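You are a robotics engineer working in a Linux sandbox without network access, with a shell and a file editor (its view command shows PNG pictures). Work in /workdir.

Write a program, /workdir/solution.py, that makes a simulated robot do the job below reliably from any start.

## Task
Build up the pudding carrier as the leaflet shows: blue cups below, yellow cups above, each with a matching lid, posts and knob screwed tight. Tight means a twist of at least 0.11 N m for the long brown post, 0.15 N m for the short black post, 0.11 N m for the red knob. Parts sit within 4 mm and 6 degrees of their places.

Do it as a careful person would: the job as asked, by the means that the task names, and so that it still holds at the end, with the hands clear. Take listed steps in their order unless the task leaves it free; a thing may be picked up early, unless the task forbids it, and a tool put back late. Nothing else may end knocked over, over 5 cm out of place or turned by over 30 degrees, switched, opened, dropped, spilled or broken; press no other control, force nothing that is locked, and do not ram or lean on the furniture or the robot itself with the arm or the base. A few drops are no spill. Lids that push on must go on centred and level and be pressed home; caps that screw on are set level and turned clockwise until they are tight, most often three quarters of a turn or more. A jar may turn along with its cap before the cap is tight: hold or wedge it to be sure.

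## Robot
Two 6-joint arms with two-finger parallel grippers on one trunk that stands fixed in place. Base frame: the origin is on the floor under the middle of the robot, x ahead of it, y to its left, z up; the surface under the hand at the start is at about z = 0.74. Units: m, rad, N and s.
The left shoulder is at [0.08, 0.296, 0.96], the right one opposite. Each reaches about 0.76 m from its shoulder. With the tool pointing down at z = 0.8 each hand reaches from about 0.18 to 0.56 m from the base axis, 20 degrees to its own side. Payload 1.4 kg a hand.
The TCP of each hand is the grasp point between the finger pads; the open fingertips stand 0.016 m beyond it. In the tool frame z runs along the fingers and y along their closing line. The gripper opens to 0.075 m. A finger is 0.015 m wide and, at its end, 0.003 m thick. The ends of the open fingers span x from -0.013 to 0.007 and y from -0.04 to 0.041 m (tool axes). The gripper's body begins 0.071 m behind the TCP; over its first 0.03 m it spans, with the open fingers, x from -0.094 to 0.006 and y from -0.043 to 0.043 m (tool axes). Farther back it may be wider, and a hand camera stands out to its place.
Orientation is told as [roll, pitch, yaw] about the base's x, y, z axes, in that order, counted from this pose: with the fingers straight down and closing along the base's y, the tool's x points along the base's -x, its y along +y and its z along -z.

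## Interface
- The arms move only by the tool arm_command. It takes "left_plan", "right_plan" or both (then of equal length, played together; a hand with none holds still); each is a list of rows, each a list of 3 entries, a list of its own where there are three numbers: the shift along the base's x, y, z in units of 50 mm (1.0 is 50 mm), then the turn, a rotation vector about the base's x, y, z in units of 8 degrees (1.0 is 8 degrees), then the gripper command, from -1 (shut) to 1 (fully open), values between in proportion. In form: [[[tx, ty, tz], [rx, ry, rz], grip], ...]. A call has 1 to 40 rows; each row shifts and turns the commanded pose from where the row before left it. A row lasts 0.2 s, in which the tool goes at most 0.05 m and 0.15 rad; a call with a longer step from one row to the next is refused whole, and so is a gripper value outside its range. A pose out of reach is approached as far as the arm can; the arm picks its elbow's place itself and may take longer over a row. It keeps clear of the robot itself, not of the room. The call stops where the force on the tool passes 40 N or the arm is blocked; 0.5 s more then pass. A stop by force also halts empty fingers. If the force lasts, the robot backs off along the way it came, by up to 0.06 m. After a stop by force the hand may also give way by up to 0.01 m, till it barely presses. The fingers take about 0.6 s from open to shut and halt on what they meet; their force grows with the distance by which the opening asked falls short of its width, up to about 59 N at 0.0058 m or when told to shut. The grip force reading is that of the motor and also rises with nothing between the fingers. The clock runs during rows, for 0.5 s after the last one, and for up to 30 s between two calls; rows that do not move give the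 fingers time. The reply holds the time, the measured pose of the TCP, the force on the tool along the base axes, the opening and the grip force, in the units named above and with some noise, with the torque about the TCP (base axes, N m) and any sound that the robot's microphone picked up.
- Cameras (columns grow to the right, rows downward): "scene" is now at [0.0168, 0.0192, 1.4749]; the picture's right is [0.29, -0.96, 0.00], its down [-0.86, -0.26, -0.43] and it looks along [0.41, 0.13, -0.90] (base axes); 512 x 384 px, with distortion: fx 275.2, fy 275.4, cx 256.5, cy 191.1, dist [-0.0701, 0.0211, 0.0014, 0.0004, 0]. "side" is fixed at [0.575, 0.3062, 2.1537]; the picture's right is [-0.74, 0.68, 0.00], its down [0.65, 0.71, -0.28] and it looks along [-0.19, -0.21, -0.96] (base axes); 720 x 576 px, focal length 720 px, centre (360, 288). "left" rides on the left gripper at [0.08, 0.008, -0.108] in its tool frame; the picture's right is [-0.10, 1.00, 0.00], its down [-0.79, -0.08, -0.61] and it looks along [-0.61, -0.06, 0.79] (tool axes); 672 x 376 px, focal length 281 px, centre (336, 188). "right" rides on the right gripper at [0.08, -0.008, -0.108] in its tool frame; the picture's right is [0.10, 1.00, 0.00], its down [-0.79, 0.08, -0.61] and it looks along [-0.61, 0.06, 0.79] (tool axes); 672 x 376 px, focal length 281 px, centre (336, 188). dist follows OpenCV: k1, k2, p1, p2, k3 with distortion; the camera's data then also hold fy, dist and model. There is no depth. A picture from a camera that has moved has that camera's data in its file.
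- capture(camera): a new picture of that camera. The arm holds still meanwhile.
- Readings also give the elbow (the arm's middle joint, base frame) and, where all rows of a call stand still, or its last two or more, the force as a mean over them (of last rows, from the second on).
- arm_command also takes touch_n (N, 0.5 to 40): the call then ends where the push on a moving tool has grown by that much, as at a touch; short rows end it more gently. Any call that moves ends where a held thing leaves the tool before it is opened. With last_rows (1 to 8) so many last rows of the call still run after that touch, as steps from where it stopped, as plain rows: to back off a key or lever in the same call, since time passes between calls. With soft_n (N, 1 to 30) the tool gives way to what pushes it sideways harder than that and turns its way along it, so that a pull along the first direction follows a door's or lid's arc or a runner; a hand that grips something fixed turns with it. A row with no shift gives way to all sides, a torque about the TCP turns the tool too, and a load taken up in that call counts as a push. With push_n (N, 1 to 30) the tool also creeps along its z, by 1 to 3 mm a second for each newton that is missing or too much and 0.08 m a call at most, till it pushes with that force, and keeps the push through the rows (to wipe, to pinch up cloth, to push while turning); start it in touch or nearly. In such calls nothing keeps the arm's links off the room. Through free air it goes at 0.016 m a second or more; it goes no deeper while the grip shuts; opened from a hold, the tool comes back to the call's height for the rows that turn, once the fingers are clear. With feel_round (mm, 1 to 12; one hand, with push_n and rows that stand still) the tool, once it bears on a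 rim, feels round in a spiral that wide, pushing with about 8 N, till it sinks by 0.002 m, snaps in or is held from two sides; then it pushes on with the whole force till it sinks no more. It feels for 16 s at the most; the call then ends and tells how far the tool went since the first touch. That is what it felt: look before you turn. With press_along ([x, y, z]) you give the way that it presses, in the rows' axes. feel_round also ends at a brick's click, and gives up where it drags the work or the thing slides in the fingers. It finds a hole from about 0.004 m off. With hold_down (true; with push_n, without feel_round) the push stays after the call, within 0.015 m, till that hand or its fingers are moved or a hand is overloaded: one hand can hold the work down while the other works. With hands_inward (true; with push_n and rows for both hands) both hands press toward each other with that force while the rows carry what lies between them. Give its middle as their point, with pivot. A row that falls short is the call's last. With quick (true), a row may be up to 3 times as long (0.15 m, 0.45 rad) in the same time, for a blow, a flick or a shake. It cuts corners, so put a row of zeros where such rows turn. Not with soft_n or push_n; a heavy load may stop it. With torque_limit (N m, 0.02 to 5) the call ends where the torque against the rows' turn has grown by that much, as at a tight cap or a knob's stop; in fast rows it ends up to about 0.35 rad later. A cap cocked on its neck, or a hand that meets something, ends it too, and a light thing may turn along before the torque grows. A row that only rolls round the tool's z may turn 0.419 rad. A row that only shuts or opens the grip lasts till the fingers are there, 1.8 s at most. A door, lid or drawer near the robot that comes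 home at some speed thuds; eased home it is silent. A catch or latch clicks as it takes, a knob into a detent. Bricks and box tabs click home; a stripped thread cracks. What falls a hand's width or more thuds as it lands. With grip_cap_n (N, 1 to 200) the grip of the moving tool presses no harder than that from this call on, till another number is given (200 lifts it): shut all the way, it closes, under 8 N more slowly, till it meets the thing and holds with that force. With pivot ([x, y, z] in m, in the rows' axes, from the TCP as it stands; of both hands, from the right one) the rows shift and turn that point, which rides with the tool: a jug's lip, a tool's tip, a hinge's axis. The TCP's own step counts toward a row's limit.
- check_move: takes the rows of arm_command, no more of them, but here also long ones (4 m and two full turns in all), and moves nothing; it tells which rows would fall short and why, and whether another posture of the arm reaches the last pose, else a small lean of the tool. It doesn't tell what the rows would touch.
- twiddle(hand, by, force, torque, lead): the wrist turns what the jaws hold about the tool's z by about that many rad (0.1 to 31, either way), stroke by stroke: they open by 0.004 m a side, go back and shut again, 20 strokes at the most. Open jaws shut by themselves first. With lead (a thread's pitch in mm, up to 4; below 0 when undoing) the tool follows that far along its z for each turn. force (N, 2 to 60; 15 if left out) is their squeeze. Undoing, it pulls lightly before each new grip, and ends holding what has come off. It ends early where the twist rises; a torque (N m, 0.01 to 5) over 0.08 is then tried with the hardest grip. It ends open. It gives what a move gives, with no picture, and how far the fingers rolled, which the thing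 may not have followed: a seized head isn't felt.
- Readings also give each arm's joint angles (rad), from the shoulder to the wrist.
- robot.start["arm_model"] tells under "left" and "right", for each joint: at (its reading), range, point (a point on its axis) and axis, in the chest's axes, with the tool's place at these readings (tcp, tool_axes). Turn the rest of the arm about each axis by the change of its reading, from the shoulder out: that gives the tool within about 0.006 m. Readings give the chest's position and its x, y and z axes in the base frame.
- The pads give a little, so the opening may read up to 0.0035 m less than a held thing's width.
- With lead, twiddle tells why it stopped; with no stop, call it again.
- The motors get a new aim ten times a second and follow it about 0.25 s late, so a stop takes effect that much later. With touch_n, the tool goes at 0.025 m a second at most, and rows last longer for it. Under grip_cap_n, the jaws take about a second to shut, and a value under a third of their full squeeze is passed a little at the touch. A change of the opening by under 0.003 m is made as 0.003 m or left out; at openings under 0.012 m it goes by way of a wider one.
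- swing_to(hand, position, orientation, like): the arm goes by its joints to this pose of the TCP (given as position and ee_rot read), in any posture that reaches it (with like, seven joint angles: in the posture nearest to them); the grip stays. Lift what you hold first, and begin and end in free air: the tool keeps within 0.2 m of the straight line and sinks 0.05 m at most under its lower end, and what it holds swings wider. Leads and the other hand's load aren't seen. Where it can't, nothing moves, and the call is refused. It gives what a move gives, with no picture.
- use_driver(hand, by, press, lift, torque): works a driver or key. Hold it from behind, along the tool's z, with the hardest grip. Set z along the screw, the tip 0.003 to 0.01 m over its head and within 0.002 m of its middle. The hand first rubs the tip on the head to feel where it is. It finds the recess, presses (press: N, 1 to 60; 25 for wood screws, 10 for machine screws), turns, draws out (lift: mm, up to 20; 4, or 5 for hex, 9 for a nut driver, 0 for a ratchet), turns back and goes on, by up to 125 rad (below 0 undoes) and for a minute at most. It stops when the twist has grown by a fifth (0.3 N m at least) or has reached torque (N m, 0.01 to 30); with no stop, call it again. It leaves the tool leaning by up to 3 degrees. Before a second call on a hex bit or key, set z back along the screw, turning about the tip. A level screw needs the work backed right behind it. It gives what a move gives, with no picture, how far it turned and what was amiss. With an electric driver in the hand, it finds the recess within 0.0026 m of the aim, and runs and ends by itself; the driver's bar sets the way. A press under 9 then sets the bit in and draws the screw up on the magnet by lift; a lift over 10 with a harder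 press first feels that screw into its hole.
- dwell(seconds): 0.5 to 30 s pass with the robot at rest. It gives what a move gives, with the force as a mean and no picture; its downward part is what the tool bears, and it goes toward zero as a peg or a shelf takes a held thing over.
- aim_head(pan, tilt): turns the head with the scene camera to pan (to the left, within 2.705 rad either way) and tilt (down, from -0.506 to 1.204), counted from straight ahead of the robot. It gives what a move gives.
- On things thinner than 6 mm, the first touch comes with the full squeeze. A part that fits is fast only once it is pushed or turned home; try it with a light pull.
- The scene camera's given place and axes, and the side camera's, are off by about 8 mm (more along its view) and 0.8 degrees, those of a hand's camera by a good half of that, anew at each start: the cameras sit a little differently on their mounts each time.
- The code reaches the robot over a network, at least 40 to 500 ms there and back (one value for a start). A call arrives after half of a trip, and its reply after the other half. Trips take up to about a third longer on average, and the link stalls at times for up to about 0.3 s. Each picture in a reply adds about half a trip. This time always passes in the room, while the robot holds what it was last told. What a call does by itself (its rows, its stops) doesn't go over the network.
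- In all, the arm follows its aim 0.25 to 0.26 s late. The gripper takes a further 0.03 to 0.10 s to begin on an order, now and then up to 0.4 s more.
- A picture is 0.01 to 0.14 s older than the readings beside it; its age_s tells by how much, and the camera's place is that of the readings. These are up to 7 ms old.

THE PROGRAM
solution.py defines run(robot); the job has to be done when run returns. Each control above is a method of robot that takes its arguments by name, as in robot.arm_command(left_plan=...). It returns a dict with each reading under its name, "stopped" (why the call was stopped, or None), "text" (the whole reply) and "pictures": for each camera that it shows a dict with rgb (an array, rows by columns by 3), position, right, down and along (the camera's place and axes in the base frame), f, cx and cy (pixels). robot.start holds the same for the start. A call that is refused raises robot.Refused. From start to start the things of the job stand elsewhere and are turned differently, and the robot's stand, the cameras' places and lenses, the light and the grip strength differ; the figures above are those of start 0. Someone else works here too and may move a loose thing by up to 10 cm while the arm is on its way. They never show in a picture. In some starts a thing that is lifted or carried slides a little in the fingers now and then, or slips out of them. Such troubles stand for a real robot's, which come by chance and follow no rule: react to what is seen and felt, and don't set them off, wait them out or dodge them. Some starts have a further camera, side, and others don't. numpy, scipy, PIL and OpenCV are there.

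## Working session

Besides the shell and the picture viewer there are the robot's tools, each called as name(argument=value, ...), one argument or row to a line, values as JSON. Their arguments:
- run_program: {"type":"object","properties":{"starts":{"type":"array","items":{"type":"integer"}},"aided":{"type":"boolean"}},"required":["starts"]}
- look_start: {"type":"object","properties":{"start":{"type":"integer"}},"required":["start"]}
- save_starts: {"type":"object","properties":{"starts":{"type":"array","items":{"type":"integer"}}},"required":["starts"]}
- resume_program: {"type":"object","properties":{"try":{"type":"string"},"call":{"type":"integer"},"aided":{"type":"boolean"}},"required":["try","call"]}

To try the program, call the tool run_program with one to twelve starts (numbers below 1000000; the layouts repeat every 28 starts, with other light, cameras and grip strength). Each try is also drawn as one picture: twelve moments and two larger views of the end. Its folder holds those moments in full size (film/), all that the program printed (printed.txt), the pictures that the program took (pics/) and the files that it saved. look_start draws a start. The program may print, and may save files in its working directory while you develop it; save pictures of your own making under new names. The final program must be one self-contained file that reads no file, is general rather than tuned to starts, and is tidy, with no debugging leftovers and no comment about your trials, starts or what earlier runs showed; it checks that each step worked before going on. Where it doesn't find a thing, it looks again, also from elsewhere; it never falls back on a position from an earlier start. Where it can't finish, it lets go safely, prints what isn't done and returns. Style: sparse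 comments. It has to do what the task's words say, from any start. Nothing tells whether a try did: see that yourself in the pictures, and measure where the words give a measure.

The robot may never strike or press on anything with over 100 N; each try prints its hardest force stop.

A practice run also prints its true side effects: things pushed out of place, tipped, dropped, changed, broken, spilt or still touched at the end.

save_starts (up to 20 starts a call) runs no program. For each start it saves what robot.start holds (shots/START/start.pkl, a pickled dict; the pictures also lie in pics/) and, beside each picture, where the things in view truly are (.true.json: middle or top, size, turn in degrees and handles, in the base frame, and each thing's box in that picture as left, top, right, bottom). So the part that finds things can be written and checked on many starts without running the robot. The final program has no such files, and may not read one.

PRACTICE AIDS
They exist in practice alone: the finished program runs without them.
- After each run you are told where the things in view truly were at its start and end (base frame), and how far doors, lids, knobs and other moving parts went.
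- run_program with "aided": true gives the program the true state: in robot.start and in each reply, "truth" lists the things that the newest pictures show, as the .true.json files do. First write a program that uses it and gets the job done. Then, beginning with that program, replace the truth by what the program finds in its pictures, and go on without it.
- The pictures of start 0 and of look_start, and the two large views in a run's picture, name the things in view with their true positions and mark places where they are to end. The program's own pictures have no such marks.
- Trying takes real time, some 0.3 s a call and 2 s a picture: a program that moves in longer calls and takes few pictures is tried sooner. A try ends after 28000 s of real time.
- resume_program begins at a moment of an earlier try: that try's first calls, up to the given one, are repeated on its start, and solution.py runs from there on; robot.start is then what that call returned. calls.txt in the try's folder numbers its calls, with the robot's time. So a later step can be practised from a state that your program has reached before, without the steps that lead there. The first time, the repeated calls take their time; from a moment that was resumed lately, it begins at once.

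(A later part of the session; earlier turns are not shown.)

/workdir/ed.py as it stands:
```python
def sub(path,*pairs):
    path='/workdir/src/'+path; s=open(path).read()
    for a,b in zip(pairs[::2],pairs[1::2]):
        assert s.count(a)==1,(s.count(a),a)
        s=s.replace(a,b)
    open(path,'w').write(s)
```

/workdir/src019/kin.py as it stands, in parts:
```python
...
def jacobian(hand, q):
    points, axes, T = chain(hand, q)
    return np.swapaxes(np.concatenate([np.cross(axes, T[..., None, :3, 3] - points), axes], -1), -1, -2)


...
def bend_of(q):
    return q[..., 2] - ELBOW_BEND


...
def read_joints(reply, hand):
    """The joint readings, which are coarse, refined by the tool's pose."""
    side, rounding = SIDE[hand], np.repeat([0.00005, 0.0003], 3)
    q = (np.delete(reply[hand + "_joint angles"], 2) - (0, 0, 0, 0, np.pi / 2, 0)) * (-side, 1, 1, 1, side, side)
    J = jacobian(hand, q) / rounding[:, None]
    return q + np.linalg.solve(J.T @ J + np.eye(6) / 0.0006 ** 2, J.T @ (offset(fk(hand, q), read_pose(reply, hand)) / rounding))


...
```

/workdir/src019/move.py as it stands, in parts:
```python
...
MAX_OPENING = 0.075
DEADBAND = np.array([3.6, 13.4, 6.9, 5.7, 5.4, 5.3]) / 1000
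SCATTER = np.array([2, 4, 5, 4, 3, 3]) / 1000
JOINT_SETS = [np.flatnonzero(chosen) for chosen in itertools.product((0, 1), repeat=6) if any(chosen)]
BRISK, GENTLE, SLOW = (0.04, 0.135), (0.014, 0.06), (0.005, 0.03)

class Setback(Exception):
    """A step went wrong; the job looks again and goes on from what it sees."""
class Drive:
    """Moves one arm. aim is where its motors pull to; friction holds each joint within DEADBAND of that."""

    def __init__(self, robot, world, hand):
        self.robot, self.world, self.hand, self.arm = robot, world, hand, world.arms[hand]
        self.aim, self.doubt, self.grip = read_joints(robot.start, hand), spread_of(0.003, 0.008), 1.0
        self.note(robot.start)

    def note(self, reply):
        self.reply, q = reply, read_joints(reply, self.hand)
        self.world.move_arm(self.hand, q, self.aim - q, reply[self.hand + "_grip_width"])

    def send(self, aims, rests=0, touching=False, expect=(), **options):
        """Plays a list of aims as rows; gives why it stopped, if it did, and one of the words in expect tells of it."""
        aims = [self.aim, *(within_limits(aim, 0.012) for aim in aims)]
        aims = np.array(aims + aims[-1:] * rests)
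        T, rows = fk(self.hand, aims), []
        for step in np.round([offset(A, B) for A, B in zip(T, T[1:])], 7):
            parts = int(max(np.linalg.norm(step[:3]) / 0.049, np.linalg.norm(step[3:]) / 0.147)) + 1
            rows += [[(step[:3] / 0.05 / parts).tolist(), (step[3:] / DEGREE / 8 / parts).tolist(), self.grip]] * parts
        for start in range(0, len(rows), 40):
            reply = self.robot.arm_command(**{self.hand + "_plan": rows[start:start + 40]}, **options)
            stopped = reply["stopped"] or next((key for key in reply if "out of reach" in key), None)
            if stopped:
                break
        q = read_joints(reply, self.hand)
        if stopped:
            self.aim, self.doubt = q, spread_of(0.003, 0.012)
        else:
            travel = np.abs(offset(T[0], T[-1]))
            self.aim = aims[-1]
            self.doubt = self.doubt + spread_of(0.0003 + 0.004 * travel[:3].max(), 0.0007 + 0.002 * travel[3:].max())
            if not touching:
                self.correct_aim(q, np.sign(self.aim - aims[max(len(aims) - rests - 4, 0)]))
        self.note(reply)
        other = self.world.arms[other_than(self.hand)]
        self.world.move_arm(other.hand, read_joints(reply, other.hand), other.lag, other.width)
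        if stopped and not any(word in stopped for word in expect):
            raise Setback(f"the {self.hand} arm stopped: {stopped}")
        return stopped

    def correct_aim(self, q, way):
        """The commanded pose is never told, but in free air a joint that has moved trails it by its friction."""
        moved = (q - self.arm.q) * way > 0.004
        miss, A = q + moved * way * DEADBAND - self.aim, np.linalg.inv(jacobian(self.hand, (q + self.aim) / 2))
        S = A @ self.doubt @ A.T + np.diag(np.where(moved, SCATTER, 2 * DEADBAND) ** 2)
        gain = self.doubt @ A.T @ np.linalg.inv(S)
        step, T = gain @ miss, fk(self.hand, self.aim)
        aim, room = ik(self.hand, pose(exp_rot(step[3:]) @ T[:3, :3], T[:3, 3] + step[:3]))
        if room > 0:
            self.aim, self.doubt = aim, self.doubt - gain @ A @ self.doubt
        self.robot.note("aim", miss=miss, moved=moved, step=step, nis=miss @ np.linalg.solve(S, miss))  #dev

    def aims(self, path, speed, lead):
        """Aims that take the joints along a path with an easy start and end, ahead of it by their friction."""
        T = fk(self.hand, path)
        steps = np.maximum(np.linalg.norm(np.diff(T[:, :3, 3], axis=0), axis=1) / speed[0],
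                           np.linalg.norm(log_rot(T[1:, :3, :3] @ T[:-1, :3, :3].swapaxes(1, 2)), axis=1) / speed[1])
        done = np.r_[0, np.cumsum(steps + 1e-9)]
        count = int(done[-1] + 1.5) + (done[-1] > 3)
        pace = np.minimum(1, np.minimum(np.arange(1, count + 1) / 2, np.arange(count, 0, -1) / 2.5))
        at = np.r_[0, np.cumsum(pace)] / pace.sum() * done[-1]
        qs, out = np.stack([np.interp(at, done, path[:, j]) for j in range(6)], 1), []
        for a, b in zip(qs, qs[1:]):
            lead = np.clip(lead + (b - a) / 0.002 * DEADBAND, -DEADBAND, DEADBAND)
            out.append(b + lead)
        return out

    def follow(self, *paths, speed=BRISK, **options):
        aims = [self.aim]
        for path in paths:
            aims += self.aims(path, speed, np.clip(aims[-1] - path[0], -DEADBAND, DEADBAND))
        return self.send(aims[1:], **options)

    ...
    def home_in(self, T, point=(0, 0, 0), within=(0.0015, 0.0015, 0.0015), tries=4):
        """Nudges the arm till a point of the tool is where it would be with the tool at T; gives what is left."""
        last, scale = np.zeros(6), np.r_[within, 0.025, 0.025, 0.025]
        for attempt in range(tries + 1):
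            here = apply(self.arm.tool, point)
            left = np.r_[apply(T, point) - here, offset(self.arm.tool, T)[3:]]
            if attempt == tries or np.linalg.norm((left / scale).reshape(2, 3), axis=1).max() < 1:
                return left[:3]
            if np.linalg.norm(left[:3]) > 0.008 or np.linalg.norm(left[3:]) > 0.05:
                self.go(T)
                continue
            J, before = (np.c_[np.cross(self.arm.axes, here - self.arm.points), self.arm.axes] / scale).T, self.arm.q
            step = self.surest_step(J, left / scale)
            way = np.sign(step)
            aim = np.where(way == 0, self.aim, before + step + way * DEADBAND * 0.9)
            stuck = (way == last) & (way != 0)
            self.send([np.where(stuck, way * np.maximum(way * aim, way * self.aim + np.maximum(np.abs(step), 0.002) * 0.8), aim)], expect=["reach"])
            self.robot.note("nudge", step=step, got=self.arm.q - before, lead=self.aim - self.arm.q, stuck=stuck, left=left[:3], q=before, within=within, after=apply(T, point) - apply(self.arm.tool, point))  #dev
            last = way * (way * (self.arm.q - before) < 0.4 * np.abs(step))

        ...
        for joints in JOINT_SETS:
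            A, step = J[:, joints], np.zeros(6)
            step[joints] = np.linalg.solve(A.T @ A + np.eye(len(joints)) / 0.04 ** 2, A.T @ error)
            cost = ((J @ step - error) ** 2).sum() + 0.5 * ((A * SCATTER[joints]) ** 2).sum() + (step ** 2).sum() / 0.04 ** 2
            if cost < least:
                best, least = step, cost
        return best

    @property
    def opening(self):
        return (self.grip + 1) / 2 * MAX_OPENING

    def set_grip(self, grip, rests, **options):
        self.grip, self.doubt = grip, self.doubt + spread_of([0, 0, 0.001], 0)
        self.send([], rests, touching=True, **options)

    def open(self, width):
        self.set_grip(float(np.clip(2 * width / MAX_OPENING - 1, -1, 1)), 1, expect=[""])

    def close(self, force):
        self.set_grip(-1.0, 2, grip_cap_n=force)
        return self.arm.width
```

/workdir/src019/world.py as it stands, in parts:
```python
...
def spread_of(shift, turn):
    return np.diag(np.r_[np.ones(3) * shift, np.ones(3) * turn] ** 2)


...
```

```bash
cd /workdir; cat v/replay.txt; cat ed.py; python3 - <<'E'
from ed import sub
sub('move.py',
'''SCATTER = np.array([2, 4, 5, 4, 3, 3]) / 1000
''','''SCATTER = np.array([2, 4, 5, 4, 3, 3]) / 1000
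STIFFNESS = np.array([80, 80, 80, 10, 10, 10])
''',
'''    """Moves one arm. aim is where its motors pull to; friction holds each joint within DEADBAND of that."""
''','''    """Moves one arm. aim is where its motors pull to; friction holds each joint within DEADBAND of that.
    load is the upward force that the tool is to give, to bear a weight or, below 0, to press."""
''',
'''spread_of(0.003, 0.008), 1.0
''','''spread_of(0.003, 0.008), 1.0
        self.load = 0.0
''',
'''    def send(self, aims,''','''    def strain(self, q):
        return jacobian(self.hand, q)[..., 2, :] * self.load / STIFFNESS

    def send(self, aims,''',
'''        q = read_joints(reply, self.hand)
        if stopped:
            self.aim, self.doubt = q, spread_of(0.003, 0.012)
''','''        q, free = read_joints(reply, self.hand), True
        if stopped:
            self.aim, self.doubt = q, spread_of(0.003, 0.012)
''',
'''            if not touching:
                self.correct_aim(''','''            if not touching and bend_of(q) > 0.2:
                free = self.correct_aim(''',
'''            raise Setback(f"the {self.hand} arm stopped: {stopped}")
''','''            raise Setback(f"the {self.hand} arm stopped: {stopped}")
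        if not free:
            raise Setback(f"the {self.hand} arm has run into something")
''',
'''        """The commanded pose is never told, but in free air a joint that has moved trails it by its friction."""
''','''        """The commanded pose is never told, but a joint that has moved trails it by its friction; tells whether the arm is free."""
''',
'''        miss, A = q + moved * way * DEADBAND - self.aim, np''','''        miss, A = q + moved * way * DEADBAND + self.strain(q) - self.aim, np''',
'''        gain = self.doubt @ A.T @ np.linalg.inv(S)
''','''        if miss @ np.linalg.solve(S, miss) > 60:
            self.robot.note("aim", miss=miss, moved=moved, step=0 * miss, nis=miss @ np.linalg.solve(S, miss))  #dev
            self.doubt = self.doubt + spread_of(0.004, 0.012)
            return False
        gain = self.doubt @ A.T @ np.linalg.inv(S)
''',
'''step=step, nis=miss @ np.linalg.solve(S, miss))  #dev
''','''step=step, nis=miss @ np.linalg.solve(S, miss))  #dev
        return True
''',
'''        for a, b in zip(qs, qs[1:]):
            lead = np.clip(lead + (b - a) / 0.002 * DEADBAND, -DEADBAND, DEADBAND)
            out.append(b + lead)
''','''        for a, b, strain in zip(qs, qs[1:], self.strain(qs[1:])):
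            lead = np.clip(lead + (b - a) / 0.002 * DEADBAND, -DEADBAND, DEADBAND)
            out.append(b + lead + strain)
''',
'''np.clip(aims[-1] - path[0], -DEADBAND, DEADBAND))''','''np.clip(aims[-1] - path[0] - self.strain(path[0]), -DEADBAND, DEADBAND))''',
'''before + step + way * DEADBAND * 0.9)''','''before + step + way * DEADBAND * 0.9 + self.strain(before))''',
'''    @property
    def opening(self):''','''    def press(self, force):
        """Leans straight down on what the hand holds; 0 ends that."""
        self.load = -force
        self.send([self.arm.q + self.strain(self.arm.q)], 1, touching=True, expect=[""])

    @property
    def opening(self):''',
'''    def set_grip(self, grip, rests, **options):
        self.grip, self.doubt = grip, self.doubt + spread_of([0, 0, 0.001], 0)
        self.send([], rests, touching=True, **options)

    def open(self, width):
        self.set_grip(float(np.clip(2 * width / MAX_OPENING - 1, -1, 1)), 1, expect=[""])
''','''    def set_grip(self, grip, rests, **options):
        self.grip, self.doubt = grip, self.doubt + spread_of([0, 0, 0.001], 0)
        self.send([], rests, touching=True, **options)

    def open(self, width):
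        if self.load:
            self.press(0)
        self.set_grip(float(np.clip(2 * width / MAX_OPENING - 1, -1, 1)), 1, expect=[""])
''')
E
```

```text
Setback: the blue cup can't be set down as it is held
Setback: the blue lid doesn't sit in its place
Setback: the blue lid doesn't sit in its place
Setback: the tier doesn't sit in its place
Setback: the tier doesn't sit in its place
Setback: the tier doesn't sit in its place
Setback: the tier doesn't sit in its place
Setback: the tier doesn't sit in its place
019_start15 done 441
Setback: the left arm can't reach that far
Setback: the left arm stopped: left hand out of reach, approached as far as the arm can
Setback: the left arm can't reach that far
Setback: the grip missed the short post
Setback: the left arm can't reach that far
Traceback (most recent call last):
  File "<string>", line 18, in run
  File "/workdir/src019/job.py", line 178, in build
    if not self.step():
           ~~~~~~~~~^^
  File "/workdir/src019/job.py", line 166, in step
    self.screw(place.thing, place.twist, place.force)
    ~~~~~~~~~~^^^^^^^^^^^^^^^^^^^^^^^^^^^^^^^^^^^^^^^
  File "/workdir/src019/screw.py", line 45, in screw
    if strokes.make(0, strokes.span, TURNING, force / 2, SNUG) and self.tighten(strokes, twist, force):
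                                                                   ~~~~~~~~~~~~^^^^^^^^^^^^^^^^^^^^^^^
  File "<string>", line 13, in tighten
TypeError: unsupported operand type(s) for -: 'NoneType' and 'NoneType'

019_start18 done 626
def sub(path,*pairs):
    path='/workdir/src/'+path; s=open(path).read()
    for a,b in zip(pairs[::2],pairs[1::2]):
        assert s.count(a)==1,(s.count(a),a)
        s=s.replace(a,b)
    open(path,'w').write(s)
```

```bash
cd /workdir; ls; wc -l src/*.py; cat v/replay.txt
```

```text
crop.py
e1.py
ed.py
lib0.py
m.py
m2.py
mont.py
pics
runs
shots
solution.py
src
src019
start0
stub.py
t.py
t_cal.py
t_cal2.py
t_cal3.py
t_cal3h.py
t_cal4.py
t_col.py
t_cp.py
t_fing.py
t_fit.py
t_fr.py
t_hand.py
t_kin.py
t_n1.py
t_n10.py
t_n2.py
t_n3.py
t_n4.py
t_n5.py
t_n6.py
t_n7.py
t_n8.py
t_n9.py
t_nd.py
t_or.py
t_p1.py
t_p2.py
t_p3.py
t_p4.py
t_p5.py
t_replay19.py
t_shapefit.py
t_shapes.py
t_st.py
t_tp.py
t_tq.py
t_tr.py
t_tt.py
t_v1.py
t_v2.py
t_v3.py
t_v9.py
t_w1.py
t_w2.py
tools_dump.py
tools_dump2.py
v
    80 src/body.py
    34 src/dev.py
    26 src/devlog.py
    15 src/devstate.py
    34 src/devview.py
    28 src/exp0.py
   201 src/geo.py
   130 src/geo_old.py
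   130 src/handle.py
   186 src/job.py
   188 src/kin.py
   120 src/look.py
   164 src/move.py
    52 src/parts.py
   366 src/plan.py
   102 src/screw.py
   177 src/see.py
    94 src/see0.py
   445 src/world.py
  2572 total
Setback: the blue cup can't be set down as it is held
Setback: the blue lid doesn't sit in its place
Setback: the blue lid doesn't sit in its place
Setback: the tier doesn't sit in its place
Setback: the tier doesn't sit in its place
Setback: the tier doesn't sit in its place
Setback: the tier doesn't sit in its place
Setback: the tier doesn't sit in its place
019_start15 done 441
Setback: the left arm can't reach that far
Setback: the left arm stopped: left hand out of reach, approached as far as the arm can
Setback: the left arm can't reach that far
Setback: the grip missed the short post
Setback: the left arm can't reach that far
Traceback (most recent call last):
  File "<string>", line 18, in run
  File "/workdir/src019/job.py", line 178, in build
    if not self.step():
           ~~~~~~~~~^^
  File "/workdir/src019/job.py", line 166, in step
    self.screw(place.thing, place.twist, place.force)
    ~~~~~~~~~~^^^^^^^^^^^^^^^^^^^^^^^^^^^^^^^^^^^^^^^
  File "/workdir/src019/screw.py", line 45, in screw
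    if strokes.make(0, strokes.span, TURNING, force / 2, SNUG) and self.tighten(strokes, twist, force):
                                                                   ~~~~~~~~~~~~^^^^^^^^^^^^^^^^^^^^^^^
  File "<string>", line 13, in tighten
TypeError: unsupported operand type(s) for -: 'NoneType' and 'NoneType'

019_start18 done 626
```

```bash
cd /workdir; cat src/kin.py src/geo.py src/parts.py src/body.py
```

```text
import contextlib
import itertools

import numpy as np
import cv2
from scipy.spatial.transform import Rotation

SIDE = {"left": 1.0, "right": -1.0}
UP = np.array([0.0, 0.0, 1.0])
TOOL_DOWN = np.diag([-1.0, 1.0, -1.0])
SHOULDER_Z, SHOULDER_OUT = 0.96, 0.02
UPPER_ARM, FOREARM, ELBOW_BEND, WRIST = 0.264, 0.2522, 0.2402, 0.074
TCP_OFFSET = np.array([0.044, 0.0, 0.1663])
Q_LOW = np.array([-2.5, -1.536, 0.2402, -1.536, -1.536, -2.059])
Q_HIGH = np.array([2.5, 2.059, 3.054, 1.536, 1.536, 2.059])


def other_than(hand):
    return "left" if hand == "right" else "right"


def unit(v):
    v = np.asarray(v, float)
    return v / np.maximum(np.linalg.norm(v, axis=-1, keepdims=True), 1e-12)


def rot(axis, angle):
    angle = np.asarray(angle, float)
    c, s = np.cos(angle), np.sin(angle)
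    i, j = (axis + 1) % 3, (axis + 2) % 3
    R = np.zeros(angle.shape + (3, 3))
    R[..., axis, axis] = 1
    R[..., i, i], R[..., j, j], R[..., j, i], R[..., i, j] = c, c, s, -s
    return R


def exp_rot(w):
    return cv2.Rodrigues(np.asarray(w, float))[0]


def log_rot(R):
    return Rotation.from_matrix(R).as_rotvec()


def pose(R=None, p=(0, 0, 0)):
    R = np.eye(3) if R is None else np.asarray(R)
    T = np.zeros(np.broadcast_shapes(R.shape[:-2], np.shape(p)[:-1]) + (4, 4))
    T[..., :3, :3], T[..., :3, 3], T[..., 3, 3] = R, p, 1
    return T


def inv(T):
    R = np.swapaxes(T[..., :3, :3], -1, -2)
    return pose(R, -np.einsum("...ij,...j->...i", R, T[..., :3, 3]))


def apply(T, X):
    return np.asarray(X) @ np.swapaxes(T[..., :3, :3], -1, -2) + (T[..., None, :3, 3] if T.ndim > 2 else T[:3, 3])


def shifted(T, d):
    T = T.copy()
    T[..., :3, 3] += d
    return T


def nudged(T, d):
    """T moved by the shift d[:3] and the turn d[3:], both in its own axes."""
    return T @ pose(exp_rot(d[3:]), d[:3])


def between(A, B):
    D = inv(A) @ B
    return np.r_[D[:3, 3], log_rot(D[:3, :3])]


def adjoint(T):
    R = T[:3, :3]
    return np.block([[R, np.cross(T[:3, 3], R.T).T], [np.zeros((3, 3)), R]])


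def rigid(columns, p):
    U, _, V = np.linalg.svd(np.transpose(columns))
    return pose(U @ V, p)


def chain(hand, q):
    """Joint points, joint axes and tool pose for joint angles q (..., 6)."""
    q = np.asarray(q, float)
    Z = rot(2, q[..., 0])
    out, across = Z[..., 0], Z[..., 1]

    def link(angle):
        return np.sin(angle)[..., None] * out + np.cos(angle)[..., None] * UP

    pitch = q[..., 1] + q[..., 2] + q[..., 3]
    root = np.array([0.06, 0.3 * SIDE[hand], SHOULDER_Z]) + 0 * out
    shoulder = root + SHOULDER_OUT * out
    elbow = shoulder + UPPER_ARM * link(q[..., 1])
    wrist = elbow + FOREARM * link(q[..., 1] + q[..., 2] - ELBOW_BEND)
    cross = wrist + WRIST * link(pitch)
    A = Z @ rot(1, pitch - np.pi)
    B = A @ rot(0, q[..., 4])
    R = B @ rot(2, q[..., 5]) @ TOOL_DOWN
    points = np.stack([root, shoulder, elbow, wrist, cross, cross], -2)
    axes = np.stack([Z[..., 2], across, across, across, A[..., 0], B[..., 2]], -2)
    return points, axes, pose(R, cross + R @ TCP_OFFSET)


def fk(hand, q):
    return chain(hand, q)[2]


def jacobian(hand, q):
    points, axes, T = chain(hand, q)
    return np.swapaxes(np.concatenate([np.cross(axes, T[..., None, :3, 3] - points), axes], -1), -1, -2)


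def ik(hand, T, error=0):
    """Joint readings for tool poses T and the least room (rad) to a joint limit; below 0 is out of reach."""
    R = T[..., :3, :3]
    cross = T[..., :3, 3] - R @ TCP_OFFSET - np.array([0.06, 0.3 * SIDE[hand], SHOULDER_Z])
    q1 = np.arctan2(cross[..., 1], cross[..., 0])
    M = rot(2, -q1) @ R @ TOOL_DOWN
    q5 = -np.arcsin(np.clip(M[..., 1, 2], -1, 1))
    pitch = np.arctan2(M[..., 0, 2], M[..., 2, 2]) + np.pi
    q6 = np.arctan2(M[..., 1, 0], M[..., 1, 1])
    r = np.hypot(cross[..., 0], cross[..., 1]) - SHOULDER_OUT - WRIST * np.sin(pitch)
    z = cross[..., 2] - WRIST * np.cos(pitch)
    c = (r * r + z * z - UPPER_ARM ** 2 - FOREARM ** 2) / (2 * UPPER_ARM * FOREARM)
    bend = np.arccos(np.clip(c, -1, 1))
    q2 = np.arctan2(r, z) - np.arctan2(FOREARM * np.sin(bend), UPPER_ARM + FOREARM * np.cos(bend))
    q = np.stack([q1, q2, bend + ELBOW_BEND, pitch - q2 - bend - ELBOW_BEND, q5, q6], -1) - error
    return q, room_of(q) - np.maximum(c - 1, 0)


def bend_of(q):
    return q[..., 2] - ELBOW_BEND


def drawn_in(q, bend):
    """The readings q with the wrist drawn toward the shoulder till the elbow has at least that bend."""
    return q + np.maximum(bend - bend_of(q), 0)[..., None] * (0, -0.49, 1, -0.51, 0, 0)


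def room_of(q):
    return np.minimum(q - Q_LOW, Q_HIGH - q).min(-1)


def within_limits(q, room):
    return np.clip(q, Q_LOW + room, Q_HIGH - room)


def read_pose(reply, hand):
    R = Rotation.from_euler("xyz", reply[hand + "_ee_rot"]).as_matrix() @ TOOL_DOWN
    return pose(R, reply[hand + "_position"])


def offset(A, B):
    """The shift and turn from pose A to pose B, in the room's axes."""
    return np.r_[(B - A)[:3, 3], log_rot(B[:3, :3] @ A[:3, :3].T)]


def read_joints(reply, hand):
    """The joint readings, which are coarse, refined by the tool's pose."""
    side, rounding = SIDE[hand], np.repeat([0.00005, 0.0003], 3)
    q = (np.delete(reply[hand + "_joint angles"], 2) - (0, 0, 0, 0, np.pi / 2, 0)) * (-side, 1, 1, 1, side, side)
    J = jacobian(hand, q) / rounding[:, None]
    return q + np.linalg.solve(J.T @ J + np.eye(6) / 0.0006 ** 2, J.T @ (offset(fk(hand, q), read_pose(reply, hand)) / rounding))


def line(A, B, count):
    turn = log_rot(B[:3, :3] @ A[:3, :3].T)
    return np.array([pose(exp_rot(turn * t) @ A[:3, :3], A[:3, 3] + (B - A)[:3, 3] * t) for t in np.linspace(0, 1, count)])


def swung(T, point, angles):
    """T turned about the upright through a point."""
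    return pose(None, point) @ pose(rot(2, angles)) @ shifted(T, -np.asarray(point))


def backed(T, distance):
    return T @ pose(None, (0, 0, -distance))


def tool_pose(p, yaw=0.0, tilt=0.0):
    """Fingers level; tilt above 0 points them toward the heading yaw, with the camera underneath."""
    return pose(rot(2, yaw) @ rot(1, -np.asarray(tilt, float)) @ TOOL_DOWN, p)
from kin import *
from scipy.spatial import ConvexHull
from scipy.spatial.distance import cdist

NOTHING, BLUE, YELLOW, WHITE, PUDDING, BROWN, BLACK, RED, STEEL, DARK = range(10)


class Shape:
    """Turned solids, each a centre and a profile of (r, z, paint) in mm that runs from below outward and up."""

    CELL, RIM = 0.0005, 0.06

    def __init__(self, *solids):
        rows, self.corners, self.solids = [], [], solids
        for (x, y), profile in solids:
            first = len(rows)
            for a, b in zip(profile, profile[1:]):
                rows.append([x, y, a[0], a[1], b[0], b[1], a[2]])
            self.corners += [(max(i - 1, first), i, 0) for i in range(first, len(rows)) if rows[i][2] > 0]
            if rows[-1][4] > 0:
                self.corners.append((len(rows) - 1, len(rows) - 1, 1))
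        rows = np.array(rows, float)
        self.centre, self.a, self.b = rows[:, :2] / 1000, rows[:, 2:4] / 1000, rows[:, 4:6] / 1000
        self.paint = rows[:, 6].astype(int)
        self.normal = unit((self.b - self.a)[:, ::-1] * [1, -1])
        self.height = self.a[:, 1].max()
        self.radius = self.a[:, 0].max()
        self.middle = np.array([0, 0, self.height / 2])
        self.reach = np.hypot(self.radius, self.height / 2)
        self.fields = None

    def lowest(self, tilt):
        """Height of the lowest point over the origin when the axis leans by tilt."""
        return (self.a[:, 1] * np.cos(tilt) - self.a[:, 0] * abs(np.sin(tilt))).min()

    def distance(self, X):
        """Signed distance of points given in the shape's own frame."""
        if self.fields is None:
            self.fields = []
            for centre, profile in self.solids:
                outline = (np.array(profile)[:, :2] / 1000 + [0, self.RIM]) / self.CELL
                solid = np.zeros((outline.max(0) + self.RIM / self.CELL).astype(int)[::-1], np.uint8)
                cv2.fillPoly(solid, [np.round(outline).astype(np.int32)], 1)
                outer, inner = (cv2.distanceTransform(m, cv2.DIST_L2, cv2.DIST_MASK_PRECISE) for m in (1 - solid, solid))
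                self.fields.append((np.array(centre) / 1000, (outer - inner) * self.CELL))
        least = np.inf
        for (x, y), field in self.fields:
            r, z = np.hypot(X[..., 0] - x, X[..., 1] - y) / self.CELL, (X[..., 2] + self.RIM) / self.CELL
            i, j = np.clip(z + 0.5, 0, field.shape[0] - 1).astype(int), np.minimum(r + 0.5, field.shape[1] - 1).astype(int)
            least = np.minimum(least, field[i, j] + np.maximum(np.hypot(z - i, r - j) - 1, 0) * self.CELL * 0.7)
        return least

    def skin(self, step):
        """Points all over the surface."""
        out = []
        for centre, a, b in zip(self.centre, self.a, self.b):
            for r, z in np.linspace(a, b, int(np.linalg.norm(b - a) / step) + 1, endpoint=False):
                t = np.linspace(0, 2 * np.pi, int(2 * np.pi * r / step) + 1, endpoint=False)
                out.append(np.c_[centre[0] + r * np.cos(t), centre[1] + r * np.sin(t), z + 0 * t])
        out = np.concatenate(out)
        return out[np.unique(np.round(out / (0.6 * step)), axis=0, return_index=True)[1]]

    def cast(self, eye, rays):
        """Depth and paint of the first hit of each ray, in the shape's own frame."""
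        ox, oy = (eye[:2] - self.centre).T
        dx, dy, dz = rays[:, :1], rays[:, 1:2], rays[:, 2:]
        nr, nz = self.normal.T
        k0 = nr * self.a[:, 0] + nz * (self.a[:, 1] - eye[2])
        k1 = -nz * dz
        A = nr ** 2 * (dx * dx + dy * dy) - k1 * k1
        B = nr ** 2 * (ox * dx + oy * dy) - k0 * k1
        C = nr ** 2 * (ox * ox + oy * oy) - k0 * k0
        with np.errstate(all="ignore"):
            t = np.where(nr == 0, -k0 / k1, (-B - np.sign(nr) * np.sqrt(B * B - A * C)) / A)
            r, z = np.sqrt((ox + t * dx) ** 2 + (oy + t * dy) ** 2) - self.a[:, 0], eye[2] + t * dz - self.a[:, 1]
            run = self.b - self.a
            along = (r * run[:, 0] + z * run[:, 1]) / (run ** 2).sum(1)
            t = np.where((t > 0) & (along >= 0) & (along <= 1) & (np.abs(r * nr + z * nz) < 1e-5), t, np.inf)
        first = t.argmin(1)
        depth = t[np.arange(len(t)), first]
        return depth, np.where(np.isfinite(depth), self.paint[first], NOTHING)

    def contours(self, eye, step):
        """Rows of point, tangent and place in the profile, on the outline and the borders between paints."""
        e = eye[:2] - self.centre
        rho, toward = np.linalg.norm(e, axis=1) + 1e-9, np.arctan2(e[:, 1], e[:, 0])
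        nr, nz = self.normal.T
        lean = nz * (eye[2] - self.a[:, 1]) - nr * self.a[:, 0]
        out = []
        for i, j, end in self.corners:
            r, z = (self.b if end else self.a)[j]
            n = int(min(max(2 * np.pi * r / step, 12), 150))
            t = np.arange(n) * 2 * np.pi / n
            near, far = (nr[k] * rho[k] * np.cos(t) + lean[k] > 0 for k in (i, j))
            t = t[near | far if i == j or self.paint[i] != self.paint[j] else near != far] + toward[j]
            c, s, zero = np.cos(t), np.sin(t), 0 * t
            out.append([self.centre[j, 0] + r * c, self.centre[j, 1] + r * s, z + zero, -s, c, zero, j + 0.999 * end + zero])
        for j in np.flatnonzero(np.abs(lean) < np.abs(nr) * rho):
            run = self.b[j] - self.a[j]
            n = int(np.hypot(*run) / step + 0.7)
            along = (np.arange(n) + 0.5) / max(n, 1)
            (r, z), (dr, dz) = (self.a[j] + along[:, None] * run).T, unit(run)
            for side in (-1, 1):
                t = toward[j] + side * np.arccos(-lean[j] / (nr[j] * rho[j])) + 0 * r
                c, s = np.cos(t), np.sin(t)
                out.append([self.centre[j, 0] + r * c, self.centre[j, 1] + r * s, z, dr * c, dr * s, dz + 0 * r, j + along])
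        return np.concatenate(out, 1).T


class Block:
    """The convex hull of some points."""

    def __init__(self, points):
        self.points = np.array(points, float)
        self.planes = np.unique(ConvexHull(self.points).equations.round(5), axis=0).astype(np.float32)

    def cast(self, eye, rays):
        slope = rays.astype(np.float32) @ self.planes[:, :3].T
        with np.errstate(all="ignore"):
            t = -(self.planes[:, :3] @ eye + self.planes[:, 3]).astype(np.float32) / slope
        enter, leave = np.where(slope < 0, t, 0).max(-1), np.where(slope >= 0, t, np.inf).min(-1)
        return np.where((enter < leave) & (enter > 0), enter, np.inf)


def box(*spans):
    return np.array(list(itertools.product(*spans)), float)


def rod(a, b, radius):
    """Corners of an eight-sided rod from a to b."""
    across = np.linalg.svd([np.subtract(b, a)])[2][1:]
    t = np.arange(8) * np.pi / 4
    ring = 1.05 * radius * np.c_[np.cos(t), np.sin(t)] @ across
    return np.r_[ring + a, ring + b]


def box_distance(X, low, high):
    d = np.maximum(low - X, X - high)
    return np.linalg.norm(np.maximum(d, 0), axis=-1) + np.minimum(d.max(-1), 0)


class Lens:
    def __init__(self, picture):
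        self.f = np.array([picture["f"], picture.get("fy", picture["f"])])
        self.c = np.array([picture["cx"], picture["cy"]]) - 0.5
        self.dist = np.array(picture.get("dist", np.zeros(5)), float)
        self.size = np.array(picture["rgb"].shape[1::-1])
        self.grid = self.rays(np.stack(np.meshgrid(*map(np.arange, self.size)), -1)).astype(np.float32)

    def warp(self, p):
        k1, k2, p1, p2, k3 = self.dist
        x, y = p[..., 0], p[..., 1]
        r2 = np.minimum(x * x + y * y, 3)
        s = 1 + r2 * (k1 + r2 * (k2 + r2 * k3))
        return np.stack([x * s + 2 * p1 * x * y + p2 * (r2 + 2 * x * x), y * s + p1 * (r2 + 2 * y * y) + 2 * p2 * x * y], -1)

    def pixels(self, X):
        p = X[..., :2] / np.maximum(X[..., 2:], 1e-3)
        return (self.warp(p) if self.dist.any() else p) * self.f + self.c

    def rays(self, uv):
        p = seen = (np.asarray(uv, float) - self.c) / self.f
        for _ in range(6 if self.dist.any() else 0):
            p = p + seen - self.warp(p)
        return np.concatenate([p, np.ones_like(p[..., :1])], -1)

    def inside(self, uv, margin=3):
        return ((uv >= margin) & (uv <= self.size - 1 - margin)).all(-1)

    def window(self, X, margin=1):
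        """The rows and columns of the picture that hold the camera points X."""
        uv = self.pixels(X)
        low, high = (np.clip(c, 0, self.size).astype(int) for c in (uv.min(0) - margin, uv.max(0) + margin + 1))
        return slice(low[1], high[1]), slice(low[0], high[0])


def given_camera(picture):
    return rigid([picture["right"], picture["down"], picture["along"]], picture["position"])


def cast_all(items, rays):
    """Depth, paint and owner along camera rays; items are (shape, pose in the camera's frame)."""
    depth, paint, owner = np.full(len(rays), np.inf), np.zeros(len(rays), int), np.full(len(rays), -1)
    directions = unit(rays)
    for k, (shape, T) in enumerate(items):
        middle = T[:3, :3] @ shape.middle + T[:3, 3]
        ahead = directions @ middle
        near = np.flatnonzero((middle @ middle - ahead ** 2 < shape.reach ** 2) & (ahead > -shape.reach))
        if len(near):
            d, p = shape.cast(-T[:3, :3].T @ T[:3, 3], rays[near] @ T[:3, :3])
            nearer = d < depth[near]
            near = near[nearer]
            depth[near], paint[near], owner[near] = d[nearer], p[nearer], k
    return depth, paint, owner


def sample(image, uv, how=cv2.INTER_LINEAR):
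    uv = np.asarray(uv, np.float32)
    flat = uv.reshape(-1, uv.shape[-2], 2) if uv.ndim > 2 else uv[None]
    out = cv2.remap(image, flat[..., 0], flat[..., 1], how, borderMode=cv2.BORDER_REPLICATE)
    return out.reshape(uv.shape[:-1] + image.shape[2:])
from geo import *

TABLE, BOARD = 0.74, 0.754
RING_CENTRES = [53.9 * np.array([np.cos(a), np.sin(a)]) for a in np.radians([180, 60, -60])]


def turned(*runs):
    """A solid about the shape's axis, from runs of a paint followed by profile points."""
    return (0, 0), [(r, z, run[0]) for run in runs for r, z in run[1:]]


def rings(paint, z, height):
    return [(c, [(30.35, z, paint), (30.35, z + height, paint), (27.8, z + height, paint), (26, z, paint)]) for c in RING_CENTRES]


def cup(paint):
    return Shape(turned([paint, (0, 0), (22, 0), (24.7, 6), (27, 14), (27.4, 41), (26.7, 42), (24.7, 42), (24, 41)],
                        [PUDDING, (23.8, 33), (0, 33)]))


def lid(paint):
    return Shape(turned([paint, (0, 0), (18, 0), (22, 6), (27.4, 6), (27.4, 8.2), (5.7, 13), (5.7, 15.3), (7.9, 16.3), (7.9, 24.5), (6.4, 26), (0, 26)]))


BASE = Shape(turned([NOTHING, (0, 0), (80, 0)], [BLUE, (80, 10.4), (88.5, 10.4), (88.5, 13)], [WHITE, (86.8, 13)],
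                    [STEEL, (3, 13), (3, 23), (1.5, 25), (0, 25)]), *rings(BLUE, 13, 6.5))
TIER = Shape(turned([YELLOW, (0, 0), (88, 0), (88, 3)], [WHITE, (87.6, 3), (13, 3), (13, 20)], [NOTHING, (3.5, 20), (3.5, 5), (0, 5)]),
             *rings(YELLOW, 3, 6))
LONG_POST = Shape(turned([BROWN, (0, 0), (14, 0), (14, 5), (9, 11.7), (9, 46), (12.4, 50), (12.4, 72)], [STEEL, (3, 72), (3, 102), (1.5, 104), (0, 104)]))
SHORT_POST = Shape(turned([BLACK, (0, 0), (14, 0), (14, 5), (9, 12), (9, 38), (11, 42), (11, 64)], [STEEL, (3, 64), (3, 74), (1.5, 76), (0, 76)]))
KNOB = Shape(turned([RED, (0, 0), (12, 0), (12, 8), (17.6, 11.5), (17.7, 23), (16.3, 25.6), (0, 25.6)]))


class Kind:
    """leans: how its axis may lean (degrees) on a flat top; perches: how else it may be found, as across an edge;
    bands: (low, high, width) in mm where it may be held, the best first; force: how hard; folds: its symmetry, 0 if round."""

    def __init__(self, name, shape, paint, count, leans, perches, bands, force, folds=0):
        self.name, self.shape, self.paint, self.count, self.force, self.folds = name, shape, paint, count, force, folds
        self.leans, self.rests, self.bands = np.radians(leans), np.radians(leans + perches), np.array(bands) / 1000


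KINDS = {kind.name: kind for kind in [
    Kind("base", BASE, WHITE, 1, [0], [], [], 0, 3),
    Kind("tier", TIER, WHITE, 1, [0], [], [(13, 17, 26)], 35, 3),
    Kind("long post", LONG_POST, BROWN, 1, [0, 91], [78, 104], [(55, 67, 25), (19, 39, 18)], 25),
    Kind("short post", SHORT_POST, BLACK, 1, [0, 93], [80, 108], [(47, 59, 22), (19, 31, 18)], 25),
    Kind("knob", KNOB, RED, 1, [0, 63, 90], [180], [(14.5, 19.5, 35.5), (3, 5, 24)], 20),
    Kind("blue cup", cup(BLUE), BLUE, 3, [0, 88], [27, 180], [(20, 38, 55)], 30),
    Kind("yellow cup", cup(YELLOW), YELLOW, 3, [0, 88], [27, 180], [(20, 38, 55)], 30),
    Kind("blue lid", lid(BLUE), BLUE, 3, [0], [36, 145], [(19, 23, 16), (6.5, 7.5, 55)], 15),
    Kind("yellow lid", lid(YELLOW), YELLOW, 3, [0], [36, 145], [(19, 23, 16), (6.5, 7.5, 55)], 15)]}
from parts import *

# A finger in the tool frame (mm): z, the pad's back edge in x, the finger's thickness.
FINGER = np.array([(16, -4, 2.4), (10, -9.9, 3.4), (2, -17.7, 4.6), (-6, -23.6, 5.8), (-10, -26.5, 6.4), (-18, -32.4, 9.3),
                   (-26, -38.3, 12.6), (-34, -44.2, 15.8), (-44, -60, 21), (-56, -98, 29)])
FINGER_FRONT, TOE = 7.0, 0.02
LINK_RADII = 0.05, 0.04, 0.042


def camera_mount(hand):
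    s = SIDE[hand]
    return rigid([(-0.0975 * s, 0.9952, 0), (-0.7871, -0.0772 * s, -0.612), (-0.609, -0.0596 * s, 0.7909)],
                 (0.0798, 0.0077 * s, -0.1082 if s > 0 else -0.1071))


def finger_corners(rows, side):
    return np.array([(x, side * (TOE * (16 - z) + y), z) for z, back, thick in rows
                     for x, y in ((back, 0), (back, 0.7 * thick), (FINGER_FRONT, 0), (FINGER_FRONT, thick))]) / 1000


FINGER_BLOCKS = [(side, Block(finger_corners(FINGER[rows], side)))
                 for side in (-1, 1) for rows in ([0, 2, 4], [4, 7], [7, 8], [8, 9])]
HAND_BLOCKS = [Block(points / 1000) for points in (
    box((-100, 9), (-50, 50), (-88, -68)), box((-8, 9), (-50, 50), (-68, -53)), rod((-44, 0, -88), (-44, 0, -215), 31),
    box((-15, 75), (-10, 10), (-128, -116)), box((71, 101), (-22, 22), (-137, -106)))]


def hand_blocks(T, width):
    fingers = [(block, T @ pose(None, (0, side * width / 2, 0))) for side, block in FINGER_BLOCKS]
    return fingers + [(block, T) for block in HAND_BLOCKS]


def finger_outline(width):
    """Points, tangents and inward directions along those edges of the fingers that their own camera sees."""
    z, back, thick = FINGER[:8].T
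    lines = [(np.c_[back, 0 * z, z][:7], (1, 0, 0)), (np.c_[FINGER_FRONT + 0 * z, thick, z], (0, -1, 0)),
             (np.array([(5.5, 0.3, 16.1), (-2.5, 0, 16.1)]), (0, 0, -1))]
    out = []
    for side, (line, inward) in itertools.product((-1, 1), lines):
        line = (line / 1000 + np.outer(width / 2 + TOE * (0.016 - line[:, 2] / 1000), (0, 1, 0))) * (1, side, 1)
        for a, b in zip(line, line[1:]):
            out += [[a + (b - a) * t, unit(b - a), np.multiply(inward, (1, side, 1))] for t in (0.2, 0.4, 0.6, 0.8)]
    return np.swapaxes(out, 0, 1)


def hand_balls():
    """Rows of centre, radius and the finger that the ball moves with (0 for none), which fill the hand."""
    balls = []
    for z in (14.5, 9, 3, -4, -12, -21, -31, -42, -56):
        back, thick = (np.interp(-z, -FINGER[:, 0], FINGER[:, k]) for k in (1, 2))
        r = thick / 2 + 0.3
        for x in np.linspace(back + r, FINGER_FRONT - r, int((FINGER_FRONT - back) / max(7, 1.8 * r)) + 2):
            balls += [(x, side * (TOE * (16 - z) + thick / 2), z, r, side) for side in (-1, 1)]
    balls += [(x, y, -69, 22, 0) for x in (-81, -57, -33, -10) for y in (-33, 0, 33)]
    balls += [(-44, 0, z, 34, 0) for z in (-105, -140, -175, -205)] + [(-84, 0, -97, 20, 0)]
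    balls += [(x, 0, -122, 12, 0) for x in (5, 25, 45, 62)] + [(86, y, -121, 21, 0) for y in (-8, 8)]
    return np.array(balls) / (1000, 1000, 1000, 1000, 1)


HAND_BALLS = hand_balls()
LINK_STEPS = np.linspace(0, 1, 6)[:, None]


def link_ends(hand, q):
    points, axes, _ = chain(hand, q)
    return [points[..., k, :] for k in (1, 2, 3)] + [points[..., 4, :] + 0.03 * unit(points[..., 4, :] - points[..., 3, :])]


def link_balls(hand, q):
    ends = [p[..., None, :] for p in link_ends(hand, q)]
    centres = np.concatenate([a + (b - a) * LINK_STEPS for a, b in zip(ends, ends[1:])], -2)
    return centres, np.repeat(LINK_RADII, len(LINK_STEPS))


def gravity_torques(hand, q):
    points, axes, T = chain(hand, q)
    centres = np.r_[(points[1:4] + points[2:5]) / 2, [points[4] + 0.06 * T[:3, 2]]]
    weights = np.outer([1.4, 1.0, 0.5, 0.9], -9.81 * UP)
    carried = np.array([1, 2, 3, 5]) >= np.arange(6)[:, None]
    return (np.einsum("jkc,jc->jk", np.cross(centres - points[:, None], weights), axes) * carried).sum(1)
```

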